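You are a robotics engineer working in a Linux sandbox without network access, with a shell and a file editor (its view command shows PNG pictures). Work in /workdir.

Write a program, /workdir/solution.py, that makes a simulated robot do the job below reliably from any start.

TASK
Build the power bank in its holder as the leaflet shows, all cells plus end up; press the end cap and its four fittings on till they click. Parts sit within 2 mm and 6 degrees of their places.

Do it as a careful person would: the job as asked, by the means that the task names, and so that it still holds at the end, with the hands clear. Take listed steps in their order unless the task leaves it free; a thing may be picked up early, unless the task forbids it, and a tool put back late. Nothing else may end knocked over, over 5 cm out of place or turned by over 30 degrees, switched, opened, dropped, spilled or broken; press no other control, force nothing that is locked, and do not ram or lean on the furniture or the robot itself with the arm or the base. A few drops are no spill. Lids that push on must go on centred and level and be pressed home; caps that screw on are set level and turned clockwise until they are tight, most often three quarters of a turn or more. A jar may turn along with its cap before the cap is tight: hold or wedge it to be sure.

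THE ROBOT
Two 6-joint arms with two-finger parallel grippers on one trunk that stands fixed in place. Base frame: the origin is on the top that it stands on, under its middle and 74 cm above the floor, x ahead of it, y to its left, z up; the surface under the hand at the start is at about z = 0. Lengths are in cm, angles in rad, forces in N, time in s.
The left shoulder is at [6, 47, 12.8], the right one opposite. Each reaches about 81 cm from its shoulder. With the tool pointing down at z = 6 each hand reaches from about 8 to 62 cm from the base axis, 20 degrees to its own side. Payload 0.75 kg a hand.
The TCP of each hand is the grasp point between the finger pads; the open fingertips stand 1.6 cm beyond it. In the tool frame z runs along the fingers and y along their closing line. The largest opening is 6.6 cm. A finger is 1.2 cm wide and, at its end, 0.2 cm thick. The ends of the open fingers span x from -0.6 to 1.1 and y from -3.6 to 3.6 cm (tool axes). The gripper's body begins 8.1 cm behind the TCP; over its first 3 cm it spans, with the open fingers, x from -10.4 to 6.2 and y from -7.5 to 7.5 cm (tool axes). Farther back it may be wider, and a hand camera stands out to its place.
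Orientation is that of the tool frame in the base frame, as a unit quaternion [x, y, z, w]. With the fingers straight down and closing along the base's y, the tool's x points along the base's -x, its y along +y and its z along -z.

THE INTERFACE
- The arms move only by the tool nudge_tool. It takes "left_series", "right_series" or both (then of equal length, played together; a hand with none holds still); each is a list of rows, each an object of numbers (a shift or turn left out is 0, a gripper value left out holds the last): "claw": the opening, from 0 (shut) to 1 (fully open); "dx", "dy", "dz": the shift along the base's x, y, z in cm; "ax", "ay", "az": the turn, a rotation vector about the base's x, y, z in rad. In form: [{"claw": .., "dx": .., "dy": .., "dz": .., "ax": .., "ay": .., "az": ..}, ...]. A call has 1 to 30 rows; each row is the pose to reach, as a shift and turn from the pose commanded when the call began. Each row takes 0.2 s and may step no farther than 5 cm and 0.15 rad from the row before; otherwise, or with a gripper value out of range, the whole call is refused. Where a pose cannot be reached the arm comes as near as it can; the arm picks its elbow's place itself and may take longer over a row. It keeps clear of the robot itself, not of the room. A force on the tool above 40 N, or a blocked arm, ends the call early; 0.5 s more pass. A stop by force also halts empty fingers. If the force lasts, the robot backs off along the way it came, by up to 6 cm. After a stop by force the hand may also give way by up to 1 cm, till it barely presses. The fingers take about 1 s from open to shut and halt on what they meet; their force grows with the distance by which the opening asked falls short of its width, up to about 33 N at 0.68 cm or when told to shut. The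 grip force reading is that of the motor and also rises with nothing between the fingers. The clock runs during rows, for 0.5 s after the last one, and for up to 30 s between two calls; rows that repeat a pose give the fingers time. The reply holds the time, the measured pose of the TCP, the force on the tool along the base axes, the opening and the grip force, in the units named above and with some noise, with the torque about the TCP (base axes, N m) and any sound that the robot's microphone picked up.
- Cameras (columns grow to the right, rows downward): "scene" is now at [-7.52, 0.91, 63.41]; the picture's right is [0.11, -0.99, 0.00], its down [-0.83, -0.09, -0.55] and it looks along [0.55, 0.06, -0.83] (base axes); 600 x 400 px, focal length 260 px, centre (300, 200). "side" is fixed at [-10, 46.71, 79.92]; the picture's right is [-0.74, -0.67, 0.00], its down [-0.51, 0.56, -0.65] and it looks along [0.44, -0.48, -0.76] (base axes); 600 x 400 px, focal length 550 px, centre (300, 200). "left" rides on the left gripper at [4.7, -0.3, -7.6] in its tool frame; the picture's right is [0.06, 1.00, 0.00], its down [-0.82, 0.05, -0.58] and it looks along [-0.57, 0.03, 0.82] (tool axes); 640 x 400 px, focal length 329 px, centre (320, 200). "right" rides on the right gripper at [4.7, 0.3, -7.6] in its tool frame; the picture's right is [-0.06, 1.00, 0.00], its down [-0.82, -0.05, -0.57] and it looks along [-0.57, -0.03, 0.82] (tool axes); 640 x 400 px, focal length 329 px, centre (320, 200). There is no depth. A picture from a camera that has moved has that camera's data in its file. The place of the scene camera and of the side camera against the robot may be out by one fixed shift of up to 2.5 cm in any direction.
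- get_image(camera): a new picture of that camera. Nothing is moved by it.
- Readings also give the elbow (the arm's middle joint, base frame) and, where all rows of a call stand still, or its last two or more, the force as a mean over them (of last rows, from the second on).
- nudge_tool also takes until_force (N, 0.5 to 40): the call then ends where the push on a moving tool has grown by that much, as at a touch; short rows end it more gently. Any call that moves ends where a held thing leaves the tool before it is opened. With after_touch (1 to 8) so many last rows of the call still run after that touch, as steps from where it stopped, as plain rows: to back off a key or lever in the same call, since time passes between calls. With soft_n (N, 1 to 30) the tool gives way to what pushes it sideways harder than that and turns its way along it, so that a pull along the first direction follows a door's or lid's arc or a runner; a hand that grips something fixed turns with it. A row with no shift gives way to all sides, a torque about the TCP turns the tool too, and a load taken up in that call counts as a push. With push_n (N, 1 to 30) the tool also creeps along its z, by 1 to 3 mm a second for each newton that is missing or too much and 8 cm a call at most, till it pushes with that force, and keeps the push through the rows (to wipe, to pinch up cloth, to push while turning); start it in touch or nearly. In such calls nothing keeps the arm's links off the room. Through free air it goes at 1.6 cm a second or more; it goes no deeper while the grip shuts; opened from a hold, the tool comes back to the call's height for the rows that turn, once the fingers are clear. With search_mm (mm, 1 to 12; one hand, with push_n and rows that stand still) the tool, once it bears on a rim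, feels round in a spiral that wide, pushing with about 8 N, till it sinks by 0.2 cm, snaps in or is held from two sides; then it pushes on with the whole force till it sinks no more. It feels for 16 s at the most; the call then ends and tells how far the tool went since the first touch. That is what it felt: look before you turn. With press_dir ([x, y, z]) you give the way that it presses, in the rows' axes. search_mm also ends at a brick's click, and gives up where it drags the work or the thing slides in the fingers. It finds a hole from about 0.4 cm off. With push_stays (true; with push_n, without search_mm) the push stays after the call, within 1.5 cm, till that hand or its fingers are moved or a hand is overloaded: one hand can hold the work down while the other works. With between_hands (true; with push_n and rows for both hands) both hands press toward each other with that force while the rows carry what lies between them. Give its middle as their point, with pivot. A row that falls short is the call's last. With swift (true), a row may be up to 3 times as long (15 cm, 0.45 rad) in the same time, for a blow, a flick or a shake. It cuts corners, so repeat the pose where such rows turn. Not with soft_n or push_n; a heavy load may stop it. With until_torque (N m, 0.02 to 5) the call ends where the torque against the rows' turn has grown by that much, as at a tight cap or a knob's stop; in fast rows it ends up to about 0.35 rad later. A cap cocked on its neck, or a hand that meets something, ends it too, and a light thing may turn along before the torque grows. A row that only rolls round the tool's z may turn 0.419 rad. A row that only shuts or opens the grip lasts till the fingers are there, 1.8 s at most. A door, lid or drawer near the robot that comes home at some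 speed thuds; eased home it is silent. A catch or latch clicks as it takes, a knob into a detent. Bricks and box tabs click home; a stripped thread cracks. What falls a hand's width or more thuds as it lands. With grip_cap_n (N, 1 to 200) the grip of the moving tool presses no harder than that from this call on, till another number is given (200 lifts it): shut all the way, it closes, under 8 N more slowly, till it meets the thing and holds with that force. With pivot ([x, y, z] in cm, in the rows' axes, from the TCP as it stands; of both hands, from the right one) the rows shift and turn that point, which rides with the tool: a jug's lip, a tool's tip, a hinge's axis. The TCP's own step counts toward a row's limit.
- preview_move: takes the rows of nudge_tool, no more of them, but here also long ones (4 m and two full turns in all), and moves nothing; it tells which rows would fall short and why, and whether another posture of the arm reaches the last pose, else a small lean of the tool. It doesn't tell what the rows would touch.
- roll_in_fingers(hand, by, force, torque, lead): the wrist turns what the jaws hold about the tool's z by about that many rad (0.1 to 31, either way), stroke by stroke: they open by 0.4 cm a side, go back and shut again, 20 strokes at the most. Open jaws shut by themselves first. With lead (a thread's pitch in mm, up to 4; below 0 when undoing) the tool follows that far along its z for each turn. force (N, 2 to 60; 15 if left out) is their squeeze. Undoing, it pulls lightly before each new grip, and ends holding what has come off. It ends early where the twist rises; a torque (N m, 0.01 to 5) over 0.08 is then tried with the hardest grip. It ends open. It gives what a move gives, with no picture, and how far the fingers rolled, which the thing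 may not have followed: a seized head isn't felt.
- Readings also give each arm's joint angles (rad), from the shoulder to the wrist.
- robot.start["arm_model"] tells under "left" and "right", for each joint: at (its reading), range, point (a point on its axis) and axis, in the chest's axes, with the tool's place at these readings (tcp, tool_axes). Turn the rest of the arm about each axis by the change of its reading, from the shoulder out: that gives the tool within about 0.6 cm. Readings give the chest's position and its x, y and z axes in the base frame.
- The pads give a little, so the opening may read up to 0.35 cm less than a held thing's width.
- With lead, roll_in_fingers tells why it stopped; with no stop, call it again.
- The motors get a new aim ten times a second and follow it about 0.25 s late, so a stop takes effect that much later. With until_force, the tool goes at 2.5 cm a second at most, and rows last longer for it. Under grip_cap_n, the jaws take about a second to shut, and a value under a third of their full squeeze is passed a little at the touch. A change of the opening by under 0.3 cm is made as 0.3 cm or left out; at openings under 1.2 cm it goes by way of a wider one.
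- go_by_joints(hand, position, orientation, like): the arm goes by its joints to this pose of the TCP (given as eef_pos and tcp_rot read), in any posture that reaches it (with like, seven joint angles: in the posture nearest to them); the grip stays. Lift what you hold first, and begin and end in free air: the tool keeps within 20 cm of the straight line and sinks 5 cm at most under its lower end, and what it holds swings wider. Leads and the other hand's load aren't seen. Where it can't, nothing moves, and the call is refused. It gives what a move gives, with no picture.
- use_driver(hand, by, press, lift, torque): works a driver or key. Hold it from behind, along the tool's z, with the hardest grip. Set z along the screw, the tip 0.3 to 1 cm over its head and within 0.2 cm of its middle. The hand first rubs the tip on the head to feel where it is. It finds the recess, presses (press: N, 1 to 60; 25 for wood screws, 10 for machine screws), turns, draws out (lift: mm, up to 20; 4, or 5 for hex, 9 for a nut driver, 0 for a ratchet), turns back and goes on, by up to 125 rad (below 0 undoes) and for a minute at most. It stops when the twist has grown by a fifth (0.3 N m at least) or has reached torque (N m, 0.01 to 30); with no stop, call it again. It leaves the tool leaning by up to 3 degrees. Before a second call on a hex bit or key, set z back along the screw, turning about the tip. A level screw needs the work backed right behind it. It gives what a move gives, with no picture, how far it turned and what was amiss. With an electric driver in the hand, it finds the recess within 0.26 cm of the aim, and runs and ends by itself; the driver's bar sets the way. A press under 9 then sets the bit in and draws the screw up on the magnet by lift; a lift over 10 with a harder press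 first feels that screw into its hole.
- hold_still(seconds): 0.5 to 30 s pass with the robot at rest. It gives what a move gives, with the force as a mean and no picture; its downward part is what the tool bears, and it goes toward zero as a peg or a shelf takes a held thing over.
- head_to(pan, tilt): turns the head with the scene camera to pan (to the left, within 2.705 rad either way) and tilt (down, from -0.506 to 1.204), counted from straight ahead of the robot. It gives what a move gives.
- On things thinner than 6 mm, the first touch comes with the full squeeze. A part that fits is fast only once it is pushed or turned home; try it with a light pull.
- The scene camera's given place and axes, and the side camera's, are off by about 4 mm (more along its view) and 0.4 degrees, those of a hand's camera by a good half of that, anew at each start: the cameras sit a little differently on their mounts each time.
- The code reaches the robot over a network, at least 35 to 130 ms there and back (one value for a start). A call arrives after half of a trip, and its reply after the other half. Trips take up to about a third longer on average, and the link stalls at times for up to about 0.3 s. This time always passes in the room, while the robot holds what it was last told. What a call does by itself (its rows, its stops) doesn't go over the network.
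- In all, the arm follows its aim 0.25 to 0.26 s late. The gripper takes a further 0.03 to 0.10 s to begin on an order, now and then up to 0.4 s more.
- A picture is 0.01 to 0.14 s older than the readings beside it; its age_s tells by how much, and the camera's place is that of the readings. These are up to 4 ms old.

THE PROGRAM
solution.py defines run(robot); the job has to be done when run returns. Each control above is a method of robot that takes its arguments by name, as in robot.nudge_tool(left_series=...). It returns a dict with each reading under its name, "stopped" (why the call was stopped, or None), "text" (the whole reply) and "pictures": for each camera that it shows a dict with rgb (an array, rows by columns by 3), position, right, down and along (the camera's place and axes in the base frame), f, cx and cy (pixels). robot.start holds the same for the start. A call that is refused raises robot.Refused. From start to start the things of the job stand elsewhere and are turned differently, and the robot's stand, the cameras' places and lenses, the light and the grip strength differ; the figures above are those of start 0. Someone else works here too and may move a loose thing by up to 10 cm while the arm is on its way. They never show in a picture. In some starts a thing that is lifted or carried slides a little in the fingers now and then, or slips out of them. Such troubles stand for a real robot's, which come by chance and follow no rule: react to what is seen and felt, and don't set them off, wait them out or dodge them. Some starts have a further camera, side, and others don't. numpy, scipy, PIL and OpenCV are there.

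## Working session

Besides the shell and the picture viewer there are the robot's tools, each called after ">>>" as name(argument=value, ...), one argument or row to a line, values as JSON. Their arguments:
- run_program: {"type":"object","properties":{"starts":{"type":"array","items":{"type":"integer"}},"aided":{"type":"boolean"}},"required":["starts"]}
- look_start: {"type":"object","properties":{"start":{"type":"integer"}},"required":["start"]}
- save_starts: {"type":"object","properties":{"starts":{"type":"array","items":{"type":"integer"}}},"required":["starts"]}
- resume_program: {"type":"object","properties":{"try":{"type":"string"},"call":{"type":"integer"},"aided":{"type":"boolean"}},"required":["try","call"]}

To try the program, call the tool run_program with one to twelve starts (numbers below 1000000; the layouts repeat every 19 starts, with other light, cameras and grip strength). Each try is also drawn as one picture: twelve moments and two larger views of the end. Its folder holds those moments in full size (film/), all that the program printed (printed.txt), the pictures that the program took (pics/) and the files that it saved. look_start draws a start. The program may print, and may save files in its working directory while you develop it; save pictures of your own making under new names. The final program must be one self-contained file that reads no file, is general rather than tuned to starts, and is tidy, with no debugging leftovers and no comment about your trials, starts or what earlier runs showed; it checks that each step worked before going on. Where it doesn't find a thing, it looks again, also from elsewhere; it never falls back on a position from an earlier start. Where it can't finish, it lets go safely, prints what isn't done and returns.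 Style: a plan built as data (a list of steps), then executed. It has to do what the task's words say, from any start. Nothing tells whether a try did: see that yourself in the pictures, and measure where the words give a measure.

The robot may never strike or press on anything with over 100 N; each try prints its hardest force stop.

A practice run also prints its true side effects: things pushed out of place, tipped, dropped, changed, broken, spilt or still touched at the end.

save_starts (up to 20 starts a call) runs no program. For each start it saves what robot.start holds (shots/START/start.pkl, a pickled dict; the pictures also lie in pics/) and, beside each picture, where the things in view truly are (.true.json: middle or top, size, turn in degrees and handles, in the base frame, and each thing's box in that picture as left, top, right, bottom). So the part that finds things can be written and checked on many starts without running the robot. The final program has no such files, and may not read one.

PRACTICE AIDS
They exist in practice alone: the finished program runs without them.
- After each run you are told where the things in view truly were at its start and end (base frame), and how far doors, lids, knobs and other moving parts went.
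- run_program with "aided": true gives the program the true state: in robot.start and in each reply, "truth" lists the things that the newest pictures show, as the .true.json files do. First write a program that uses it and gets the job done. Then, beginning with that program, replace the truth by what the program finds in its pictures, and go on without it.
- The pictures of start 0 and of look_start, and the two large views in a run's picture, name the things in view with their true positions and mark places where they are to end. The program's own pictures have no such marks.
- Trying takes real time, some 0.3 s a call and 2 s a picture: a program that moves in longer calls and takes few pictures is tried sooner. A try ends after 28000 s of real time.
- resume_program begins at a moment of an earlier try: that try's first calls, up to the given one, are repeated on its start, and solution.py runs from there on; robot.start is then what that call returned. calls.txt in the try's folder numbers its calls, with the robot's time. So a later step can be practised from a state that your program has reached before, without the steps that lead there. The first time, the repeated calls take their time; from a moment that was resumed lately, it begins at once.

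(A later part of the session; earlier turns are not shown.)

```bash
cd /workdir; sed -n 150,400p v/all.txt | grep -v -E "gauge|strip|board|end cap" | cut -c1-150
```

```text
    steel bank holder [30.3, -1.5, 1.3] [17.0, 8.0, 2.0] -90.0 0 [0.3, 2.3] 
    teal parts mat [35.8, -1.5, 0.5] [68.0, 28.0, 1.0] -90.0 0 [0.0, 1.0] 
    white cell rack [29.3, 16.0, 1.1] [12.4, 9.2, 1.5] -90.0 0 [0.3, 1.8] 
== start 9 [33.07, 25.63, 22.65] [35.17, -4.42, 22.31] [-0.195, 1.175] ['scene', 'right', 'left', 'side'] [-9.33 -1.32 61.95] 228.0 329.0 329.0 [6.0, 
    blue aluminium sleeve [45.3, -21.5, 3.8] [13.1, 2.9, 7.1] -92.0 0 [0.3, 7.4] 
    orange cell spacer [32.6, 28.0, 1.0] [12.6, 2.4, 1.4] 177.0 0 [0.3, 1.7] 
    purple cell [10.0, 8.9, 3.3] [1.8, 1.8, 6.5] -103.0 0 [0.0, 6.5] 
    purple cell [10.6, 1.6, 3.3] [1.8, 1.8, 6.5] -20.0 0 [0.0, 6.5] 
    purple cell [26.6, 20.2, 3.9] [1.8, 1.8, 6.5] -90.0 0 [0.6, 7.1] 
    purple cell [32.0, 11.8, 3.9] [1.8, 1.8, 6.5] -90.0 0 [0.6, 7.1] 
    purple cell [32.0, 16.0, 3.9] [1.8, 1.8, 6.5] -90.0 0 [0.6, 7.1] 
    purple cell [32.0, 20.2, 3.9] [1.8, 1.8, 6.5] -90.0 0 [0.6, 7.1] 
    red power button [24.0, -0.1, 0.9] [1.2, 1.2, 1.2] 117.0 0 [0.3, 1.5] 
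    rubber port cover [21.1, -11.2, 0.6] [1.7, 1.0, 1.1] 85.0 0 [0.0, 1.1] 
    rubber port cover [27.6, -20.8, 0.9] [1.7, 1.0, 1.1] -124.0 0 [0.3, 1.4] 
    yellow torch lens [13.0, -13.3, 0.6] [1.2, 1.2, 1.2] -160.0 0 [0.0, 1.2] 
== start 10 [40.63, 30.43, 22.58] [28.92, -2.1, 22.38] [-0.068, 1.201] ['scene', 'right', 'left', 'side'] [-9.47 -0.44 61.77] 229.6 329.0 329.0 [6.0, 
    blue aluminium sleeve [34.7, -20.8, 3.8] [13.1, 2.9, 7.1] -69.0 0 [0.3, 7.4] 
    orange cell spacer [25.3, 29.2, 1.0] [12.6, 2.4, 1.4] -2.0 0 [0.3, 1.7] 
    purple cell [5.1, -13.3, 3.3] [1.8, 1.8, 6.5] 132.0 0 [0.0, 6.5] 
    purple cell [7.9, 18.0, 0.9] [1.8, 1.8, 6.5] -93.0 90 [-0.3, 2.1] 
    purple cell [7.9, 21.4, 0.9] [1.8, 1.8, 6.5] 92.0 90 [-0.1, 2.0] 
    purple cell [22.0, 11.8, 3.9] [1.8, 1.8, 6.5] -90.0 0 [0.6, 7.1] 
    purple cell [22.0, 16.0, 3.9] [1.8, 1.8, 6.5] -90.0 0 [0.6, 7.1] 
    purple cell [22.9, 24.9, 3.6] [1.8, 1.8, 6.5] -45.0 0 [0.3, 6.8] 
    red power button [16.8, -12.2, 0.9] [1.2, 1.2, 1.2] -10.0 0 [0.3, 1.5] 
    rubber port cover [16.2, -18.8, 0.9] [1.7, 1.0, 1.1] 167.0 0 [0.3, 1.4] 
    rubber port cover [20.5, -25.6, 0.9] [1.7, 1.0, 1.1] -74.0 0 [0.3, 1.4] 
    yellow torch lens [10.0, -6.3, 0.6] [1.2, 1.2, 1.2] 32.0 0 [0.0, 1.2] 
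== start 11 [29.36, 19.82, 29.64] [28.97, -0.94, 22.29] [-0.084, 0.885] ['scene', 'right', 'left', 'side'] [-6.73 -0.78 64.29] 267.3 329.0 329.0 [6.0,
    blue aluminium sleeve [45.4, -19.3, 3.8] [13.1, 2.9, 7.1] 58.0 0 [0.3, 7.4] 
    orange cell spacer [39.4, 26.9, 1.0] [12.6, 2.4, 1.4] 97.0 0 [0.3, 1.7] 
    purple cell [14.9, 16.8, 3.3] [1.8, 1.8, 6.5] 73.0 0 [0.0, 6.5] 
    purple cell [18.1, 14.7, 0.9] [1.8, 1.8, 6.5] 87.0 90 [-0.3, 2.1] 
    purple cell [26.6, 20.2, 3.9] [1.8, 1.8, 6.5] -90.0 0 [0.6, 7.1] 
    purple cell [32.0, 16.0, 3.9] [1.8, 1.8, 6.5] -90.0 0 [0.6, 7.1] 
    purple cell [32.0, 20.2, 3.9] [1.8, 1.8, 6.5] -90.0 0 [0.6, 7.1] 
    purple cell [32.2, -13.3, 3.6] [1.8, 1.8, 6.5] 129.0 0 [0.3, 6.8] 
    red power button [29.2, -23.2, 0.9] [1.2, 1.2, 1.2] 66.0 0 [0.3, 1.5] 
    rubber port cover [16.1, -12.0, 0.6] [1.7, 1.0, 1.1] 36.0 0 [0.0, 1.1] 
    rubber port cover [23.2, -26.4, 0.9] [1.7, 1.0, 1.1] -119.0 0 [0.3, 1.4] 
    yellow torch lens [21.0, -1.4, 0.6] [1.2, 1.2, 1.2] -57.0 0 [0.0, 1.2] 
== start 12 [29.07, 20.3, 31.24] [34.6, -7.53, 22.33] [0.04, 0.908] ['scene', 'right', 'left', 'side'] [-6.88  0.37 64.08] 241.6 329.0 329.0 [6.0, 47.
    blue aluminium sleeve [46.6, -15.9, 3.8] [13.1, 2.9, 7.1] 116.0 0 [0.3, 7.4] 
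    orange cell spacer [39.8, 23.5, 1.0] [12.6, 2.4, 1.4] -88.0 0 [0.3, 1.7] 
    purple cell [15.6, 12.4, 3.3] [1.8, 1.8, 6.5] -88.0 0 [0.0, 6.5] 
    purple cell [22.8, 6.0, 3.6] [1.8, 1.8, 6.5] 177.0 0 [0.3, 6.8] 
    purple cell [26.6, 16.0, 3.9] [1.8, 1.8, 6.5] -90.0 0 [0.6, 7.1] 
    purple cell [32.0, 11.8, 3.9] [1.8, 1.8, 6.5] -90.0 0 [0.6, 7.1] 
    purple cell [32.0, 16.0, 3.9] [1.8, 1.8, 6.5] -90.0 0 [0.6, 7.1] 
    purple cell [37.3, 36.4, 0.9] [1.8, 1.8, 6.5] 179.0 90 [-0.3, 2.1] 
    red power button [9.7, -1.4, 0.6] [1.2, 1.2, 1.2] -27.0 0 [0.0, 1.2] 
    rubber port cover [23.3, -3.9, 0.9] [1.7, 1.0, 1.1] 108.0 0 [0.3, 1.4] 
    rubber port cover [24.2, -20.6, 0.9] [1.7, 1.0, 1.1] -74.0 0 [0.3, 1.4] 
    yellow torch lens [23.6, -9.0, 0.9] [1.2, 1.2, 1.2] 0.0 0 [0.3, 1.5] 
== start 13 [31.44, 27.62, 29.91] [34.96, -5.86, 22.38] [0.187, 0.983] ['scene', 'right', 'left', 'side'] [-7.62  1.59 63.42] 285.9 329.0 329.0 [6.0, 
    blue aluminium sleeve [48.0, -13.6, 3.8] [13.1, 2.9, 7.1] -94.0 0 [0.3, 7.4] 
    orange cell spacer [33.2, 31.3, 1.0] [12.6, 2.4, 1.4] 44.0 0 [0.3, 1.7] 
    power bank base [30.3, -1.5, 2.3] [13.1, 2.9, 2.4] -90.0 0 [1.1, 3.5] 
    purple cell [17.3, 18.6, 0.9] [1.8, 1.8, 6.5] 91.0 90 [-0.1, 2.0] 
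    purple cell [22.4, -10.4, 3.6] [1.8, 1.8, 6.5] 13.0 0 [0.3, 6.8] 
    purple cell [26.6, 16.0, 3.9] [1.8, 1.8, 6.5] -90.0 0 [0.6, 7.1] 
    purple cell [32.0, 11.8, 3.9] [1.8, 1.8, 6.5] -90.0 0 [0.6, 7.1] 
    purple cell [32.0, 16.0, 3.9] [1.8, 1.8, 6.5] -90.0 0 [0.6, 7.1] 
    purple cell [32.0, 20.2, 3.9] [1.8, 1.8, 6.5] -90.0 0 [0.6, 7.1] 
    red power button [14.0, -10.0, 0.6] [1.2, 1.2, 1.2] -73.0 0 [0.0, 1.2] 
    rubber port cover [13.1, -18.6, 0.6] [1.7, 1.0, 1.1] -69.0 0 [0.0, 1.1] 
    rubber port cover [21.1, -6.9, 0.5] [1.7, 1.0, 1.1] 104.0 60 [-0.3, 1.2] 
== start 14 [35.11, 22.74, 22.56] [35.32, -3.36, 22.6] [-0.175, 0.962] ['scene', 'right', 'left', 'side'] [-7.43 -1.52 63.59] 266.7 329.0 329.0 [6.0, 
    blue aluminium sleeve [43.9, -18.8, 3.8] [13.1, 2.9, 7.1] -92.0 0 [0.3, 7.4] 
    orange cell spacer [31.6, 28.9, 1.0] [12.6, 2.4, 1.4] 154.0 0 [0.3, 1.7] 
    power bank base [30.3, -1.5, 2.3] [13.1, 2.9, 2.4] -90.0 0 [1.1, 3.5] 
    purple cell [8.3, 9.2, 3.3] [1.8, 1.8, 6.5] -173.0 0 [0.0, 6.5] 
    purple cell [9.0, 17.9, 3.3] [1.8, 1.8, 6.5] 133.0 0 [0.0, 6.5] 
    purple cell [16.9, -4.8, 3.3] [1.8, 1.8, 6.5] -132.0 0 [0.0, 6.5] 
    purple cell [32.0, 11.8, 3.9] [1.8, 1.8, 6.5] -90.0 0 [0.6, 7.1] 
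    purple cell [32.0, 16.0, 3.9] [1.8, 1.8, 6.5] -90.0 0 [0.6, 7.1] 
    purple cell [53.5, 32.1, 0.9] [1.8, 1.8, 6.5] -89.0 90 [-0.3, 2.1] 
    rubber port cover [23.2, -4.7, 0.9] [1.7, 1.0, 1.1] -110.0 0 [0.3, 1.4] 
    rubber port cover [26.1, -19.6, 0.9] [1.7, 1.0, 1.1] -25.0 0 [0.3, 1.4] 
    steel bank holder [30.3, -1.5, 1.3] [17.0, 8.0, 2.0] -90.0 0 [0.3, 2.3] 
== start 15 [28.98, 20.43, 31.7] [28.98, -1.15, 22.31] [-0.065, 1.018] ['scene', 'right', 'left', 'side'] [-7.79 -0.53 63.12] 269.9 329.0 329.0 [6.0, 
    blue aluminium sleeve [47.3, -15.3, 3.8] [13.1, 2.9, 7.1] -108.0 0 [0.3, 7.4] 
    orange cell spacer [37.0, 27.3, 1.0] [12.6, 2.4, 1.4] 167.0 0 [0.3, 1.7] 
    purple cell [17.6, 15.9, 0.9] [1.8, 1.8, 6.5] 92.0 90 [-0.3, 2.1] 
    purple cell [22.3, 22.7, 3.6] [1.8, 1.8, 6.5] 161.0 0 [0.3, 6.8] 
    purple cell [22.4, -2.4, 3.6] [1.8, 1.8, 6.5] -174.0 0 [0.3, 6.8] 
    purple cell [32.0, 11.8, 3.9] [1.8, 1.8, 6.5] -90.0 0 [0.6, 7.1] 
    purple cell [32.0, 16.0, 3.9] [1.8, 1.8, 6.5] -90.0 0 [0.6, 7.1] 
    purple cell [49.7, 23.7, 3.6] [1.8, 1.8, 6.5] 166.0 0 [0.3, 6.8] 
    red power button [27.9, -17.6, 0.9] [1.2, 1.2, 1.2] 136.0 0 [0.3, 1.5] 
    rubber port cover [12.9, -19.8, 0.6] [1.7, 1.0, 1.1] -120.0 0 [0.0, 1.1] 
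    rubber port cover [14.9, -1.1, 0.6] [1.7, 1.0, 1.1] 118.0 0 [0.0, 1.1] 
    yellow torch lens [23.9, -8.6, 0.9] [1.2, 1.2, 1.2] -115.0 0 [0.3, 1.5] 
== start 16 [33.95, 24.51, 26.22] [34.74, -6.85, 22.36] [-0.079, 1.096] ['scene', 'right', 'left', 'side'] [-8.48 -0.59 62.51] 257.9 329.0 329.0 [6.0,
    blue aluminium sleeve [45.3, -21.5, 3.8] [13.1, 2.9, 7.1] -92.0 0 [0.3, 7.4] 
    orange cell spacer [32.8, 26.9, 1.0] [12.6, 2.4, 1.4] 179.0 0 [0.3, 1.7] 
    purple cell [12.4, 17.5, 3.3] [1.8, 1.8, 6.5] 155.0 0 [0.0, 6.5] 
    purple cell [22.5, 4.4, 3.6] [1.8, 1.8, 6.5] -107.0 0 [0.3, 6.8] 
    purple cell [26.6, 20.2, 3.9] [1.8, 1.8, 6.5] -90.0 0 [0.6, 7.1] 
    purple cell [32.0, 11.8, 3.9] [1.8, 1.8, 6.5] -90.0 0 [0.6, 7.1] 
    purple cell [32.0, 16.0, 3.9] [1.8, 1.8, 6.5] -90.0 0 [0.6, 7.1] 
    purple cell [53.5, 27.2, 0.9] [1.8, 1.8, 6.5] -89.0 90 [-0.1, 2.0] 
    red power button [20.9, -8.1, 0.6] [1.2, 1.2, 1.2] -28.0 0 [0.0, 1.2] 
    rubber port cover [24.2, -21.1, 0.9] [1.7, 1.0, 1.1] 133.0 0 [0.3, 1.4] 
    rubber port cover [24.4, -25.2, 0.9] [1.7, 1.0, 1.1] 84.0 0 [0.3, 1.4] 
    yellow torch lens [19.2, 5.7, 0.6] [1.2, 1.2, 1.2] 110.0 0 [0.0, 1.2] 
== start 17 [38.84, 29.38, 22.63] [28.92, -1.77, 22.36] [0.105, 1.124] ['scene', 'right', 'left', 'side'] [-8.77  0.75 62.3 ] 289.2 329.0 329.0 [6.0, 
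    blue aluminium sleeve [35.3, -21.5, 3.8] [13.1, 2.9, 7.1] -92.0 0 [0.3, 7.4] 
    orange cell spacer [27.2, 24.5, 1.0] [12.6, 2.4, 1.4] 83.0 0 [0.3, 1.7] 
    purple cell [5.7, 11.3, 3.3] [1.8, 1.8, 6.5] -149.0 0 [0.0, 6.5] 
    purple cell [10.9, 21.5, 3.3] [1.8, 1.8, 6.5] 100.0 0 [0.0, 6.5] 
    purple cell [13.9, -4.5, 3.6] [1.8, 1.8, 6.5] -110.0 0 [0.3, 6.8] 
    purple cell [17.4, 29.7, 3.6] [1.8, 1.8, 6.5] -156.0 0 [0.3, 6.8] 
    purple cell [22.0, 11.8, 3.9] [1.8, 1.8, 6.5] -90.0 0 [0.6, 7.1] 
    purple cell [22.0, 16.0, 3.9] [1.8, 1.8, 6.5] -90.0 0 [0.6, 7.1] 
    red power button [15.0, -23.9, 0.9] [1.2, 1.2, 1.2] -76.0 0 [0.3, 1.5] 
    rubber port cover [11.9, -19.8, 0.9] [1.7, 1.0, 1.1] 138.0 0 [0.3, 1.4] 
    rubber port cover [12.1, -15.0, 0.9] [1.7, 1.0, 1.1] 137.0 0 [0.3, 1.4] 
    yellow torch lens [16.7, -17.6, 0.9] [1.2, 1.2, 1.2] 11.0 0 [0.3, 1.5] 
== start 18 [40.56, 33.05, 25.1] [28.8, -3.61, 25.3] [0.124, 0.918] ['scene', 'right', 'left', 'side'] [-7.02  1.11 63.99] 298.1 329.0 329.0 [6.0, 47.
    blue aluminium sleeve [49.0, -9.7, 3.8] [13.1, 2.9, 7.1] 90.0 0 [0.3, 7.4] 
    orange cell spacer [41.3, 29.6, 1.0] [12.6, 2.4, 1.4] 81.0 0 [0.3, 1.7] 
    power bank base [30.3, -1.5, 2.3] [13.1, 2.9, 2.4] -90.0 0 [1.1, 3.5] 
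    purple cell [12.7, 14.3, 3.3] [1.8, 1.8, 6.5] 128.0 0 [0.0, 6.5] 
    purple cell [17.1, -0.3, 3.3] [1.8, 1.8, 6.5] 57.0 0 [0.0, 6.5] 
    purple cell [22.5, 20.5, 3.6] [1.8, 1.8, 6.5] -54.0 0 [0.3, 6.8] 
    purple cell [32.0, 11.8, 3.9] [1.8, 1.8, 6.5] -90.0 0 [0.6, 7.1] 
    purple cell [32.0, 16.0, 3.9] [1.8, 1.8, 6.5] -90.0 0 [0.6, 7.1] 
    purple cell [47.6, 32.0, 3.6] [1.8, 1.8, 6.5] -130.0 0 [0.3, 6.8] 
    red power button [15.9, 6.9, 0.6] [1.2, 1.2, 1.2] 95.0 0 [0.0, 1.2] 
    rubber port cover [20.9, -10.8, 0.6] [1.7, 1.0, 1.1] -94.0 0 [0.0, 1.1] 
    rubber port cover [22.1, 3.2, 0.9] [1.7, 1.0, 1.1] -94.0 0 [0.3, 1.4] 
```

View /workdir/v/side0.png

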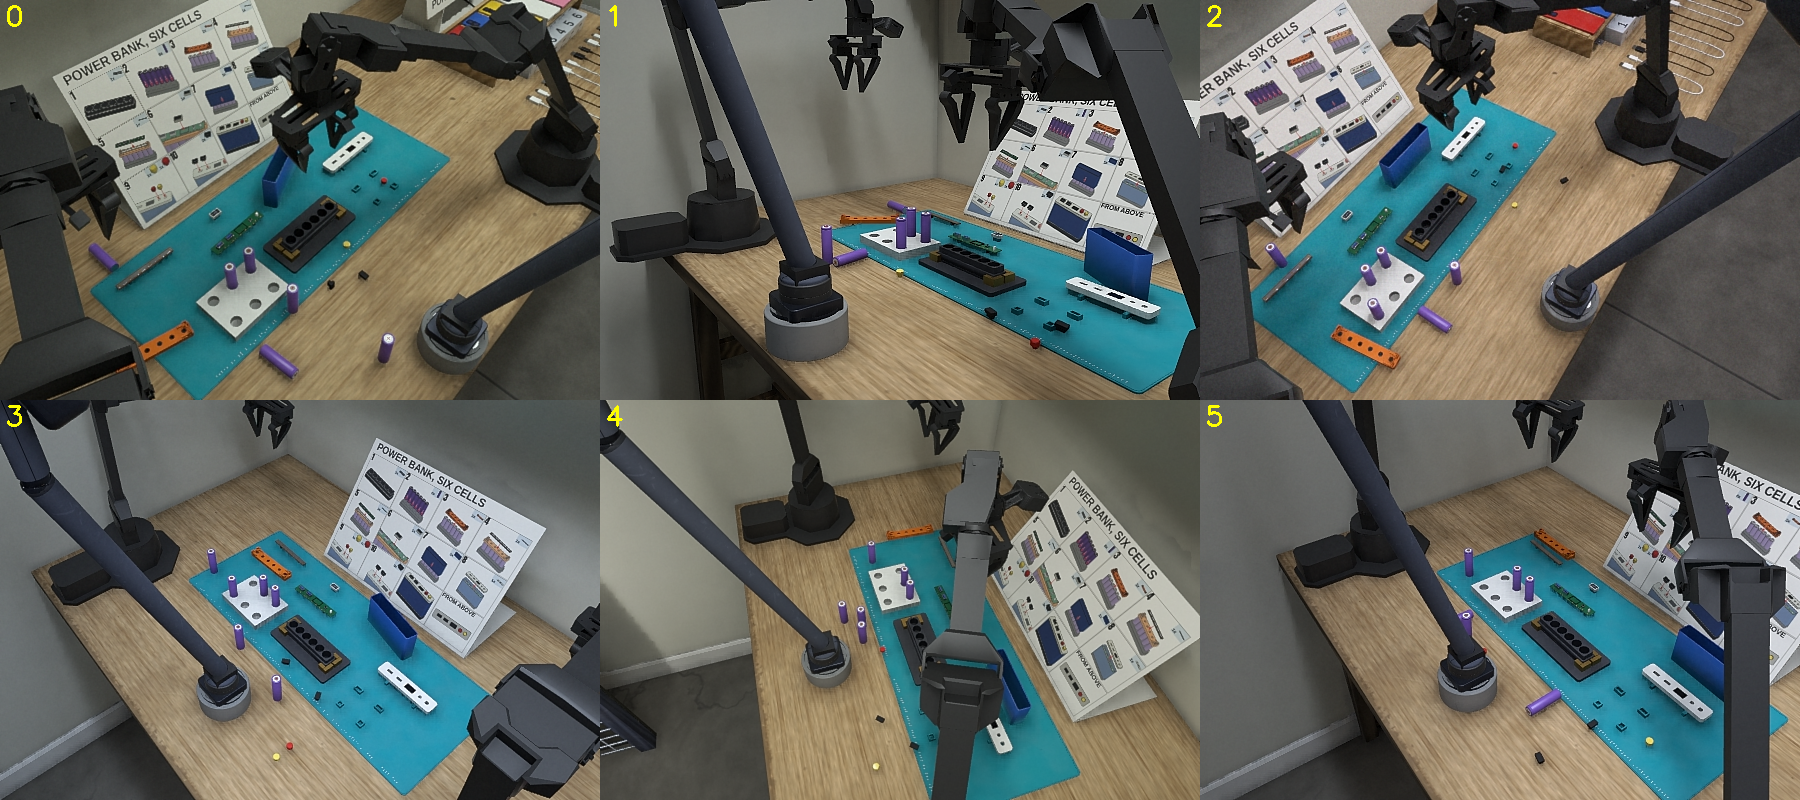

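View /workdir/v/side1.png

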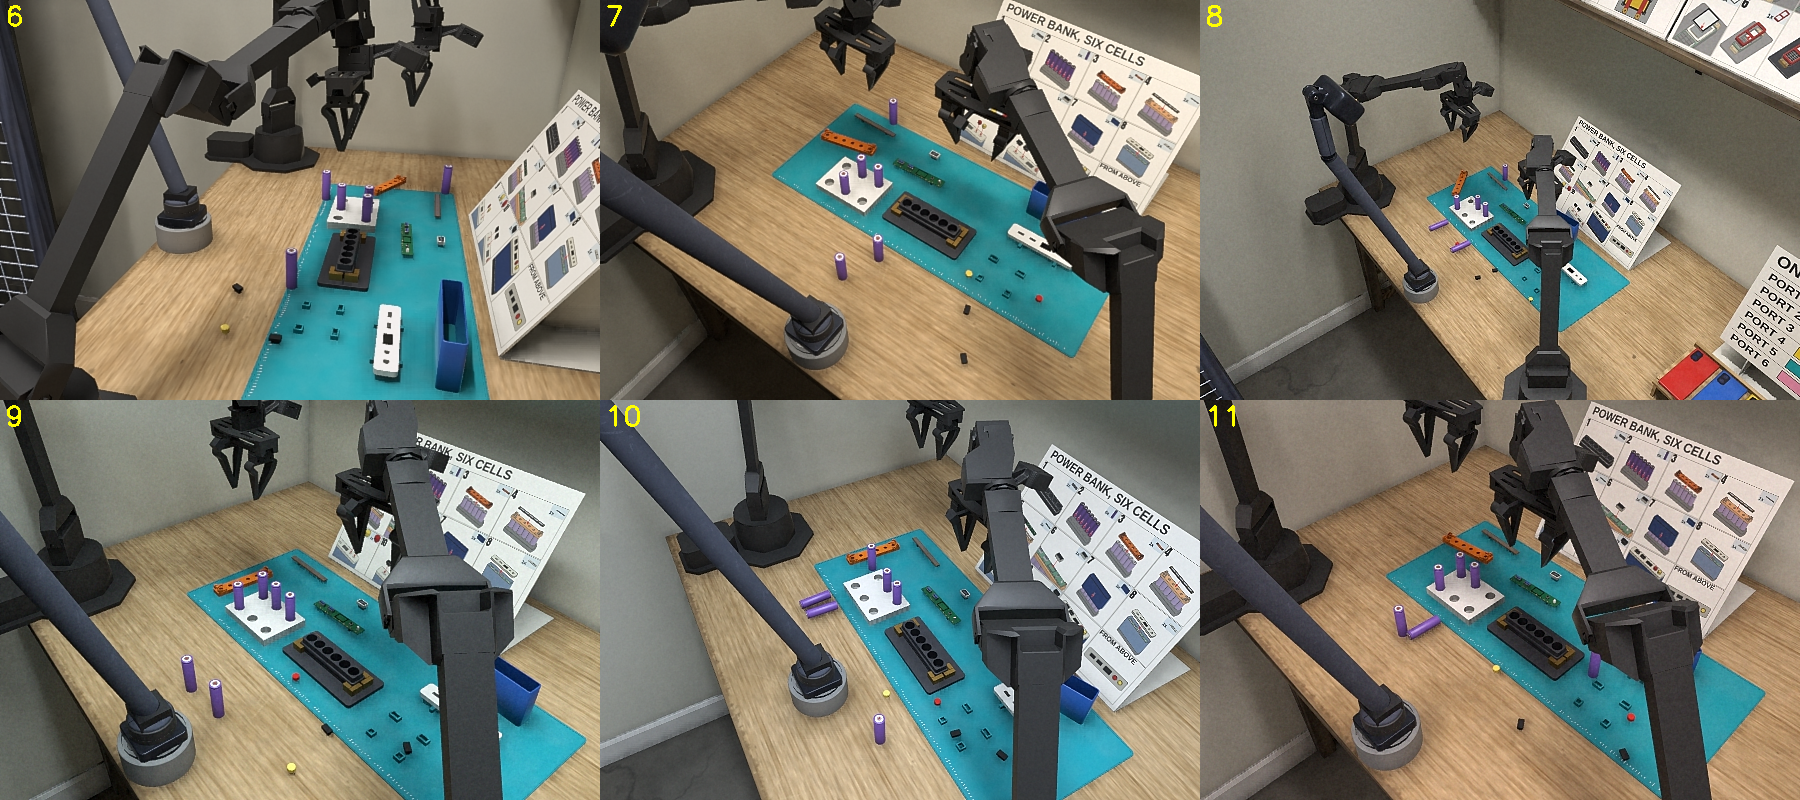

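View /workdir/v/side2.png

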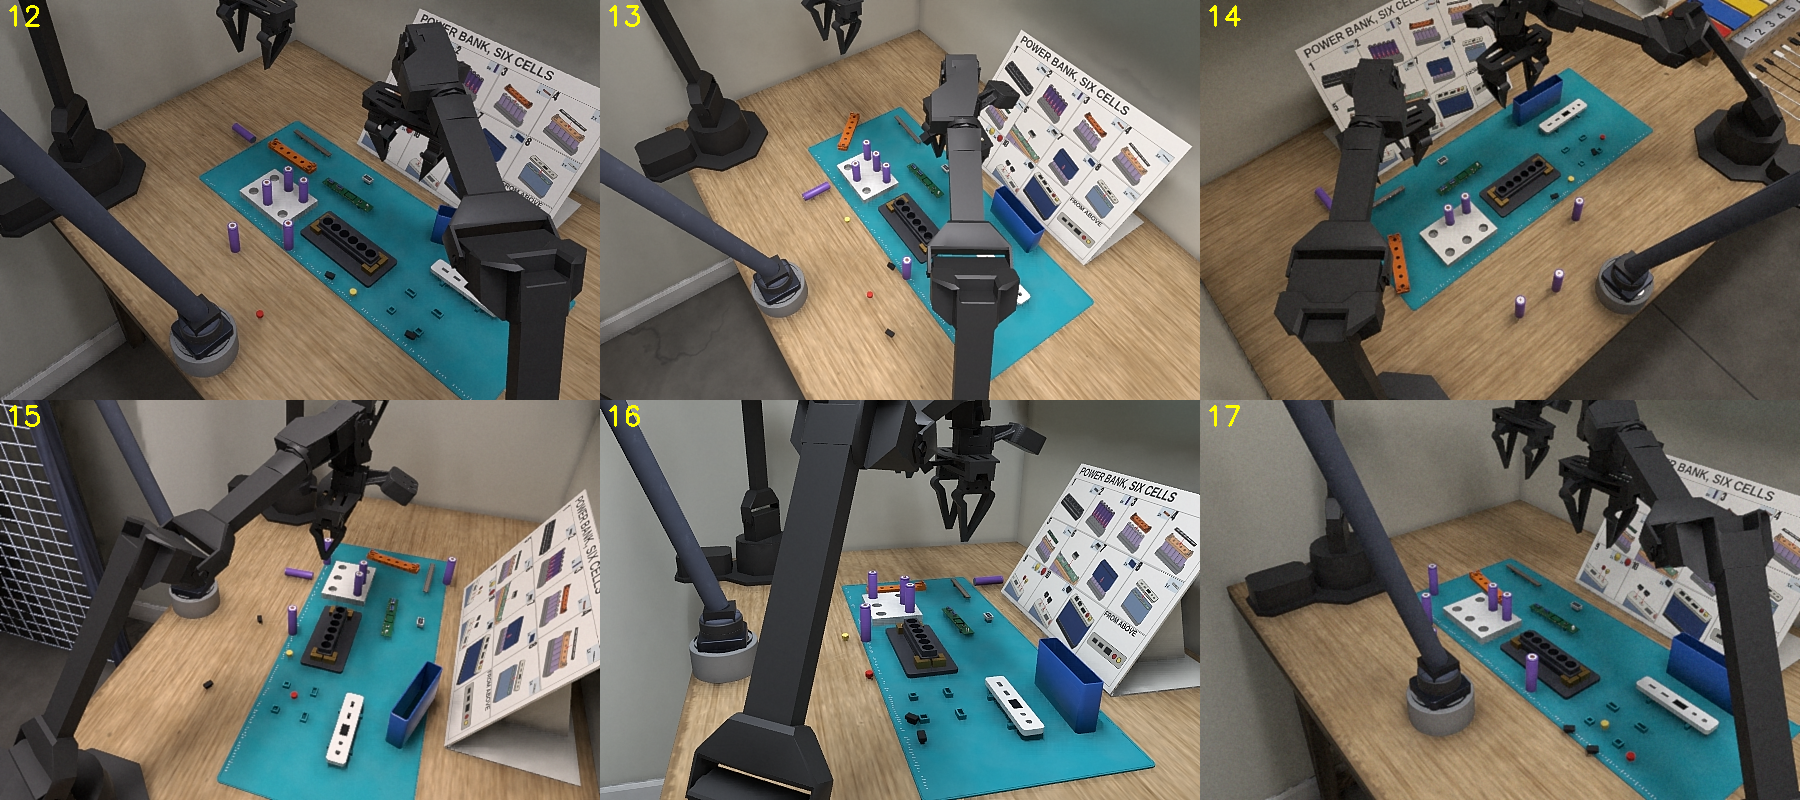

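```bash
cd /workdir; cat > solution.py <<'EOF'
import numpy as np, cv2, pickle, time
from scipy.spatial.transform import Rotation as Rot

DOWN = Rot.from_quat([0,1,0,0])
def run(robot):
    st = robot.start
    cmd = {h: [np.array(st[h+'_eef_pos']), Rot.from_quat(st[h+'_tcp_rot'])] for h in ('left','right')}
    log=[]
    def move(h, p, R, claw=None, step=3.0):
        p0,R0 = cmd[h]
        d = np.array(p)-p0; rv=(R*R0.inv()).as_rotvec()
        n = int(max(2,np.ceil(np.linalg.norm(d)/step),np.ceil(np.linalg.norm(rv)/0.12)))
        rows=[]
        for i in range(1,n+1):
            f=i/n
            r=dict(dx=d[0]*f,dy=d[1]*f,dz=d[2]*f,ax=rv[0]*f,ay=rv[1]*f,az=rv[2]*f)
            if claw is not None: r['claw']=claw
            rows.append(r)
        t=time.time()
        o=robot.nudge_tool(**{h+'_series':rows})
        cmd[h]=[np.array(p,float),R]
        print('move',h,p,'->',o[h+'_eef_pos'],np.degrees((Rot.from_quat(o[h+'_tcp_rot'])*R.inv()).as_rotvec()).round(2),o['stopped'],o['t'],list(o.get('pictures',{})),round(time.time()-t,2))
        return o
    def pic(c):
        t=time.time()
        o=robot.get_image(camera=c)
        print('pic',c,list(o.keys()),list(o['pictures']),round(time.time()-t,2))
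        return o
    o=robot.preview_move(right_series=[dict(dx=70)])
    print(o)
    o=move('left',[30,40,26],DOWN); print(o['text'])
    tilt=Rot.from_euler('y',-25,degrees=True)
    for y in (-24,-12,2):
        for x,z in ((50,22),(46,13)):
            move('right',[x,y,z],tilt*DOWN)
            o=pic('right')
    print(o['text'])
    move('right',[30,-30,26],DOWN)
    o=robot.head_to(pan=0,tilt=0.95); print(o['text'], list(o['pictures']))
    pic('scene')
EOF
```

```text
(no output)
```

>>> run_program(
  starts=[7],
)

```text
start 7: the program ran to its end; ended at 17 s after 17 calls; force stops 0; side effects: none; picture: runs/002_start7/film.png
truly, at the start (base frame, cm): purple cell middle [11.9, 4.7, 3.3], turned -29.0 degrees; purple cell middle [26.6, 16.0, 3.9], turned -90.0 degrees; purple cell middle [18.8, 1.8, 3.3], turned 105.0 degrees; purple cell middle [49.5, 21.1, 3.6], turned 176.0 degrees; purple cell middle [32.0, 16.0, 3.9], turned -90.0 degrees; purple cell middle [32.0, 11.8, 3.9], turned -90.0 degrees; orange cell spacer middle [38.2, 24.9, 1.0], turned 102.0 degrees; contact strip middle [45.8, 23.5, 1.1], turned -92.0 degrees; green charge board middle [39.8, 7.5, 1.4], turned -88.0 degrees; charge gauge middle [45.8, 7.5, 1.3], turned -90.0 degrees; blue aluminium sleeve middle [45.3, -21.5, 3.8], turned -92.0 degrees; white end cap middle [37.8, -21.5, 1.5], turned -90.0 degrees; rubber port cover middle [19.0, -17.0, 0.6], turned -163.0 degrees; rubber port cover middle [11.3, -21.2, 0.6], turned -138.0 degrees; red power button middle [28.0, -26.0, 0.9], turned 88.0 degrees; yellow torch lens middle [25.1, -13.6, 0.9], turned -168.0 degrees
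truly, at the end (base frame, cm): purple cell middle [11.9, 4.7, 3.3], turned -29.0 degrees; purple cell middle [26.6, 16.0, 3.9], turned -90.0 degrees; purple cell middle [18.8, 1.8, 3.3], turned 105.0 degrees; purple cell middle [49.5, 21.1, 3.6], turned 176.0 degrees; purple cell middle [32.0, 16.0, 3.9], turned -90.0 degrees; purple cell middle [32.0, 11.8, 3.9], turned -90.0 degrees; orange cell spacer middle [38.2, 24.9, 1.0], turned 102.0 degrees; contact strip middle [45.8, 23.5, 1.1], turned -92.0 degrees; green charge board middle [39.8, 7.5, 1.4], turned -88.0 degrees; charge gauge middle [45.8, 7.5, 1.3], turned -90.0 degrees; blue aluminium sleeve middle [45.3, -21.5, 3.8], turned -92.0 degrees; white end cap middle [37.8, -21.5, 1.5], turned -90.0 degrees; rubber port cover middle [19.0, -17.0, 0.6], turned -163.0 degrees; rubber port cover middle [11.3, -21.2, 0.6], turned -138.0 degrees; red power button middle [28.0, -26.0, 0.9], turned 88.0 degrees; yellow torch lens middle [25.1, -13.6, 0.9], turned -168.0 degrees
34]
left_tcp_rot: [0.0, 1.0, -0.003, 0.0]
left_force: [10.0, -2.9, 4.4]
left_moment: [-0.08, -0.39, 0.03]
left_width: 6.59
left_grip_force: 0.0
left_joint angles: [0.286, -0.333, 0.0, 1.798, 0.005, 1.679, 0.286]
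left_elbow: [1.99, 48.2, 43.1]
right_eef_pos: [34.68, -7.38, 22.33]
right_tcp_rot: [-0.001, 1.0, -0.007, -0.005]
right_force: [3.6, 6.0, 3.7]
right_moment: [-0.11, 0.01, -0.01]
right_width: 6.59
right_grip_force: 0.0
right_joint angles: [0.944, 0.513, 0.0, 0.846, 0.0, 1.799, 0.942]
right_elbow: [17.68, -30.9, 35.99]
left joints allow a turn about the tool's z of: [3.316, -2.793]
chest position: [0.01, -0.01, 12.8]
chest axes: [[1.0, 0.0, 0.0], [0.0, 1.0, 0.0], [0.0, 0.0, 1.0]]
head pan, tilt: [0.204, 1.035]
move right [50, -24, 22] -> [50.11, -23.63, 20.94] [0.09 1.57 0.14] None 4.4 [] 0.9
pic right ['stopped', 'text', 'taken', 'pictures'] ['right'] 0.49
move right [46, -24, 13] -> [46.0, -24.33, 12.35] [-0.16  1.1   0.2 ] None 5.8 [] 0.6
pic right ['stopped', 'text', 'taken', 'pictures'] ['right'] 1.1
move right [50, -12, 22] -> [50.02, -12.46, 21.98] [ 0.31 -0.07  0.19] None 7.7 [] 0.8
pic right ['stopped', 'text', 'taken', 'pictures'] ['right'] 0.41
move right [46, -12, 13] -> [45.97, -12.23, 11.84] [-0.86  1.1   0.16] None 9.2 [] 0.64
pic right ['stopped', 'text', 'taken', 'pictures'] ['right'] 0.4
move right [50, 2, 22] -> [48.4, -3.05, 19.02] [ 0.29 -0.07  0.3 ] None 10.9 [] 0.67
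pic right ['stopped', 'text', 'taken', 'pictures'] ['right'] 0.55
move right [46, 2, 13] -> [44.19, -3.3, 8.17] [-1.33  0.99  0.17] None 12.3 [] 0.57
pic right ['stopped', 'text', 'taken', 'pictures'] ['right'] 0.39
taken
move right [30, -30, 26] -> [28.58, -34.66, 23.32] [ 0.69 -0.11  0.  ] None 15.7 [] 1.29
t: 16.9
left_eef_pos: [30.35, 39.9, 26.32]
left_tcp_rot: [-0.002, 1.0, -0.004, -0.002]
left_force: [5.2, -2.0, 1.7]
left_moment: [0.0, -0.13, 0.04]
left_width: 6.59
left_grip_force: 0.1
left_joint angles: [0.276, -0.342, 0.0, 1.805, 0.01, 1.681, 0.279]
left_elbow: [1.71, 48.2, 43.09]
right_eef_pos: [28.53, -34.67, 23.34]
right_tcp_rot: [-0.001, 1.0, 0.006, -0.001]
right_force: [7.2, 5.5, 3.2]
right_moment: [0.02, -0.16, -0.02]
right_width: 6.59
right_grip_force: 0.1
right_joint angles: [0.492, -0.34, 0.0, 1.904, 0.012, 1.576, 0.49]
right_elbow: [2.1, -49.11, 43.11]
chest position: [0.01, -0.01, 12.8]
chest axes: [[1.0, 0.0, 0.0], [0.0, 1.0, 0.0], [0.0, 0.0, 1.0]]
head pan, tilt: [0.002, 0.949] []
pic scene ['stopped', 'text', 'taken', 'pictures'] ['scene'] 0.82
```

```bash
cd /workdir; ls -R runs | head -60; head -20 runs/002_start7/printed.txt; cat runs/002_start7/calls.txt | cut -c1-200; cd runs/002_start7/pics; python3 -c "
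import cv2,glob,numpy as np
fs=sorted(glob.glob('*right.png')); print(fs)
ims=[cv2.rotate(cv2.imread(f),cv2.ROTATE_180) for f in fs][-6:]
cv2.imwrite('/workdir/v/a.png',np.vstack([np.hstack(ims[i::2]) for i in (0,1)]))
"
```

```text
runs:
002_start7

runs/002_start7:
calls.txt
film
film.png
pics
printed.txt
solution.py

runs/002_start7/film:
00_0s.png
01_0s.png
02_6s.png
03_6s.png
04_11s.png
05_11s.png
06_17s.png
07_17s.png
08_17s.png
09_17s.png
10_17s.png
11_17s.png

runs/002_start7/pics:
000_left.json
000_left.png
000_right.json
000_right.png
000_scene.json
000_scene.png
000_side.json
000_side.png
004_right.json
004_right.png
007_right.json
007_right.png
009_right.json
009_right.png
011_right.json
011_right.png
014_right.json
014_right.png
016_right.json
016_right.png
020_scene.json
020_scene.png
{'stopped': None, 'text': 'right hand would fall short: row 1 (row 1: the arm is stretched; short by 64.3 cm and 0.0 rad; no clear posture reaches the last pose from here)', 'right hand would fall short': 'row 1 (row 1: the arm is stretched; short by 64.3 cm and 0.0 rad; no clear posture reaches the last pose from here)', 'pictures': {}}
move left [30, 40, 26] -> [30.55, 39.65, 26.34] [-0.34  0.    0.  ] None 2.2 [] 0.92
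t: 2.2
left_eef_pos: [30.55, 39.65, 26.34]
left_tcp_rot: [0.0, 1.0, -0.003, 0.0]
left_force: [10.0, -2.9, 4.4]
left_moment: [-0.08, -0.39, 0.03]
left_width: 6.59
left_grip_force: 0.0
left_joint angles: [0.286, -0.333, 0.0, 1.798, 0.005, 1.679, 0.286]
left_elbow: [1.99, 48.2, 43.1]
right_eef_pos: [34.68, -7.38, 22.33]
right_tcp_rot: [-0.001, 1.0, -0.007, -0.005]
right_force: [3.6, 6.0, 3.7]
right_moment: [-0.11, 0.01, -0.01]
right_width: 6.59
right_grip_force: 0.0
right_joint angles: [0.944, 0.513, 0.0, 0.846, 0.0, 1.799, 0.942]
right_elbow: [17.68, -30.9, 35.99]
left joints allow a turn about the tool's z of: [3.316, -2.793]
1 0.1 s preview_move
2 2.2 s nudge_tool
3 4.4 s nudge_tool
4 4.4 s get_image
5 5.8 s nudge_tool
6 5.9 s get_image
7 7.7 s nudge_tool
8 7.8 s get_image
9 9.2 s nudge_tool
10 9.2 s get_image
11 10.9 s nudge_tool
12 10.9 s get_image
13 12.3 s nudge_tool
14 12.4 s get_image
15 15.7 s nudge_tool
16 16.9 s head_to
17 17.0 s get_image
['000_right.png', '004_right.png', '007_right.png', '009_right.png', '011_right.png', '014_right.png', '016_right.png']
```

View /workdir/v/a.png

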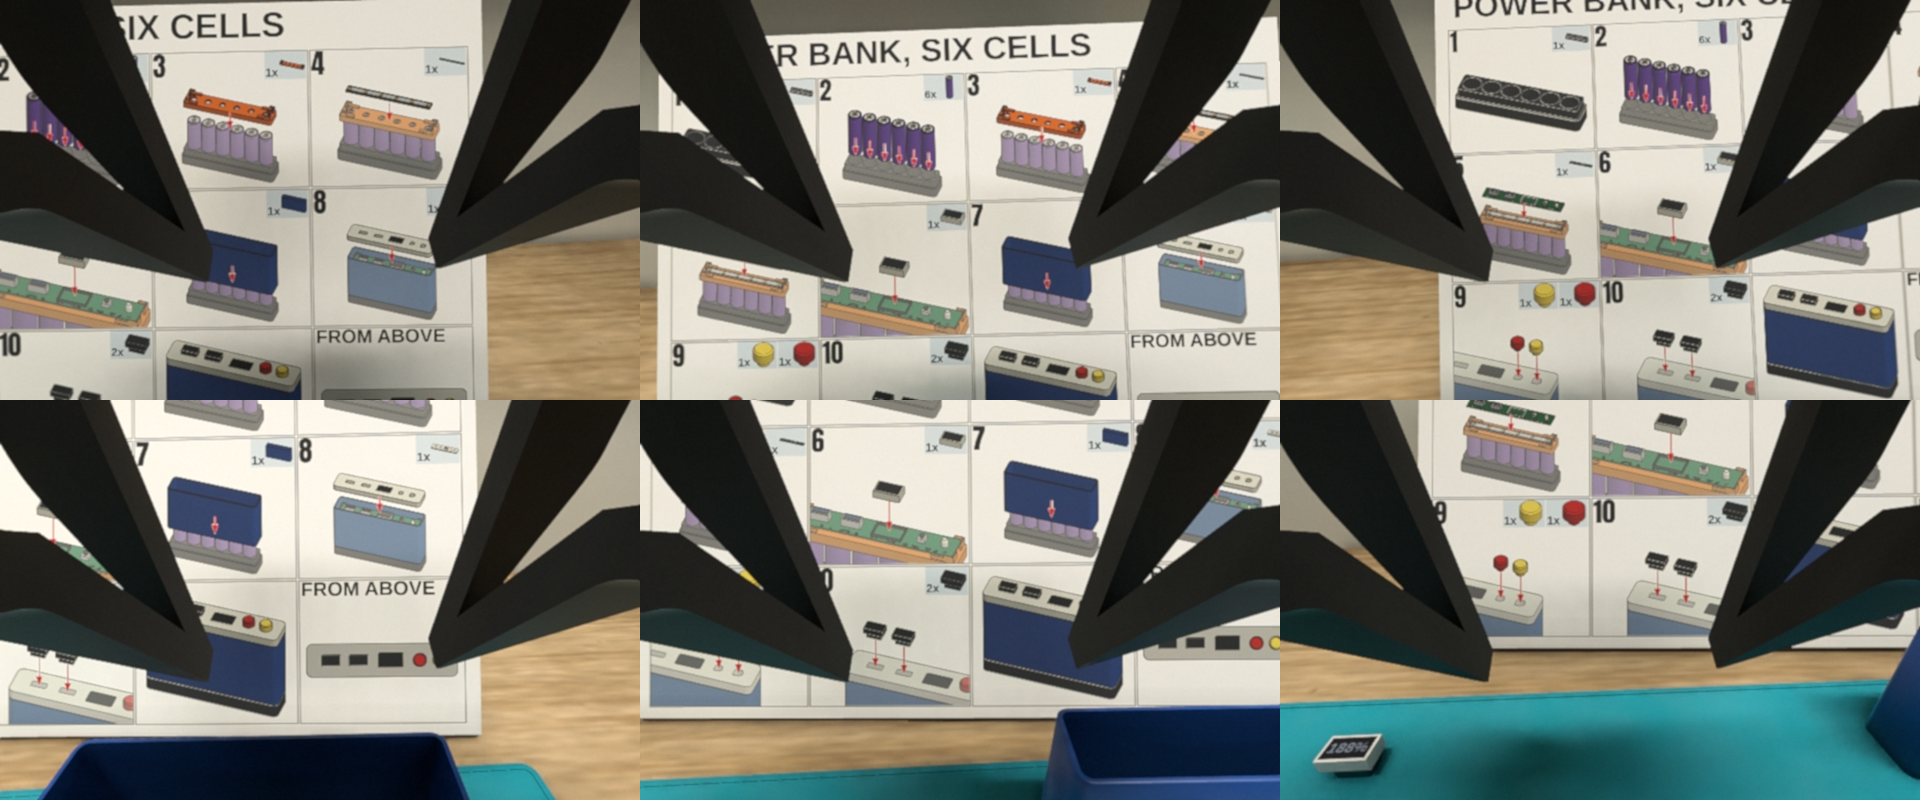

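```bash
cd /workdir; mkdir -p dev; cat > dev/base0.py <<'EOF'
import numpy as np, cv2, pickle, time
from scipy.spatial.transform import Rotation as Rot
np.set_printoptions(precision=2,suppress=True,linewidth=160)
DOWN = Rot.from_quat([0,1,0,0])
def ori(yaw=0,pitch=0,roll=0):
    return Rot.from_euler('z',yaw,degrees=True)*Rot.from_euler('x',roll,degrees=True)*Rot.from_euler('y',pitch,degrees=True)*DOWN
class X:
    def __init__(s,robot):
        s.r=robot; s.o=robot.start; st=s.o
        s.cmd={h: [np.array(st[h+'_eef_pos']), Rot.from_quat(st[h+'_tcp_rot'])] for h in ('left','right')}
        s.log=[]; s.pics=[]
    def rec(s,kind,h,o,**kw):
        s.o=o
        s.log.append(dict(kind=kind,h=h,cmd=(s.cmd[h][0].copy(),s.cmd[h][1].as_quat()),o={k:v for k,v in o.items() if k!='pictures'},**kw))
    def pos(s,h): return np.array(s.o[h+'_eef_pos'])
    def rot(s,h): return Rot.from_quat(s.o[h+'_tcp_rot'])
    def move(s,h,p,R=None,claw=None,step=3.0,hold=0,quiet=False,**kw):
        p0,R0=s.cmd[h]
        if R is None: R=R0
        d=np.array(p)-p0; rv=(R*R0.inv()).as_rotvec()
        n=int(max(1,np.ceil(np.linalg.norm(d)/step),np.ceil(np.linalg.norm(rv)/0.13)))
        if n+hold>30:
            s.move(h,p0+d/2,Rot.from_rotvec(rv/2)*R0,claw,step,0,True,**kw)
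            return s.move(h,p,R,claw,step,hold,quiet,**kw)
        rows=[]
        for i in list(range(1,n+1))+[n]*hold:
            f=i/n
            r=dict(dx=d[0]*f,dy=d[1]*f,dz=d[2]*f,ax=rv[0]*f,ay=rv[1]*f,az=rv[2]*f)
            if claw is not None: r['claw']=claw
            rows.append(r)
        o=s.r.nudge_tool(**{h+'_series':rows},**kw)
        s.cmd[h]=[np.array(p,float),R]
        s.rec('move',h,o)
        extra=[k+': '+str(v) for k,v in o.items() if not k.startswith(('left_','right_','chest','head','text','pictures','left joints','right joints')) and k not in('t',) and v]
        if not quiet or extra: print('move',h,np.array(p),'err',s.pos(h)-p,np.degrees((s.rot(h)*R.inv()).as_rotvec()),'F',o[h+'_force'],'w',o[h+'_width'],o['t'],extra or '')
        return o
    def pic(s,c,tag=''):
        o=s.r.get_image(camera=c)
        p=dict(o['pictures'][c]); p.update(cam=c,tag=tag,truth=o.get('truth'),read={k:v for k,v in s.o.items() if k not in('pictures','text','truth')})
        s.pics.append(p); return p
    def look(s,h,pt,dist,yaw=0,pitch=0,tag='',fwd=18):
        R=ori(yaw,pitch)
        d=np.array([-np.sin(np.radians(fwd)),0,np.cos(np.radians(fwd))])
        p=np.array(pt)-R.apply(np.array([4.7,0,-7.6])+dist*d)
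        s.move(h,p,R,hold=2); return s.pic(h,tag)
    def save(s):
        pickle.dump(dict(log=s.log,pics=s.pics,start={k:v for k,v in s.r.start.items() if k!='pictures'}),open('log.pkl','wb'))
EOF
cat dev/base0.py > solution.py; cat >> solution.py <<'EOF'
def run(robot):
    x=X(robot)
    x.move('left',[30,36,24],DOWN)
    x.move('right',[28,-10,18],DOWN)
    H=[30.3,-1.5,3]
    x.look('right',H,17,0,0,'holder')
    x.look('right',H,14,0,10,'holder')
    x.look('right',[30.3,-4,3],12.5,0,0,'holder')
    x.look('right',H,17,0,-20,'holder')
    x.look('right',H,17,45,0,'holder')
    x.look('right',H,17,90,0,'holder')
    x.look('right',H,17,90,-25,'holder')
    x.move('right',[28,-10,18],DOWN)
    x.look('right',[37.8,-21.5,2],17,0,10,'cap')
    x.look('right',[37.8,-21.5,2],14,0,-15,'cap')
    x.look('right',[45.3,-21.5,7],14,0,10,'sleeve')
    x.look('right',[28,-26,1],12,0,-20,'red')
    x.look('right',[25.1,-13.6,1],12,0,-20,'yellow')
    x.look('right',[19,-17,1],12,0,-20,'cover')
    x.look('right',[19,-17,1],12,90,-30,'cover')
    x.look('right',[19,-17,1],11.5,0,0,'cover')
    x.move('right',[25,-25,15],DOWN)
    x.move('left',[36,22,16],DOWN)
    x.look('left',[39.8,7.5,1.5],18,0,0,'board')
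    x.look('left',[39.8,10,1.5],12,0,-5,'board')
    x.look('left',[39.8,5,1.5],12,0,-5,'board')
    x.look('left',[45.8,7.5,1.5],12,0,-5,'gauge')
    x.move('left',[40,12,12],DOWN)
    x.look('left',[42,24,1.5],19,0,0,'strip')
    x.look('left',[38.2,24.9,1.5],14,0,0,'spacer')
    x.look('left',[38.2,24.9,1.5],14,0,15,'spacer')
    x.move('left',[36,22,16],DOWN)
    x.look('left',[30,15,6],16,0,0,'rack')
    x.move('left',[30,36,24],DOWN)
    # small steps
    x.move('right',[30,-3,14],DOWN,hold=3)
    for ax in range(3):
        for sg in (1,-1):
            for i in range(8):
                p=x.cmd['right'][0].copy(); p[ax]+=sg*0.2
                x.move('right',p)
    x.save()
EOF
```

```text
(no output)
```

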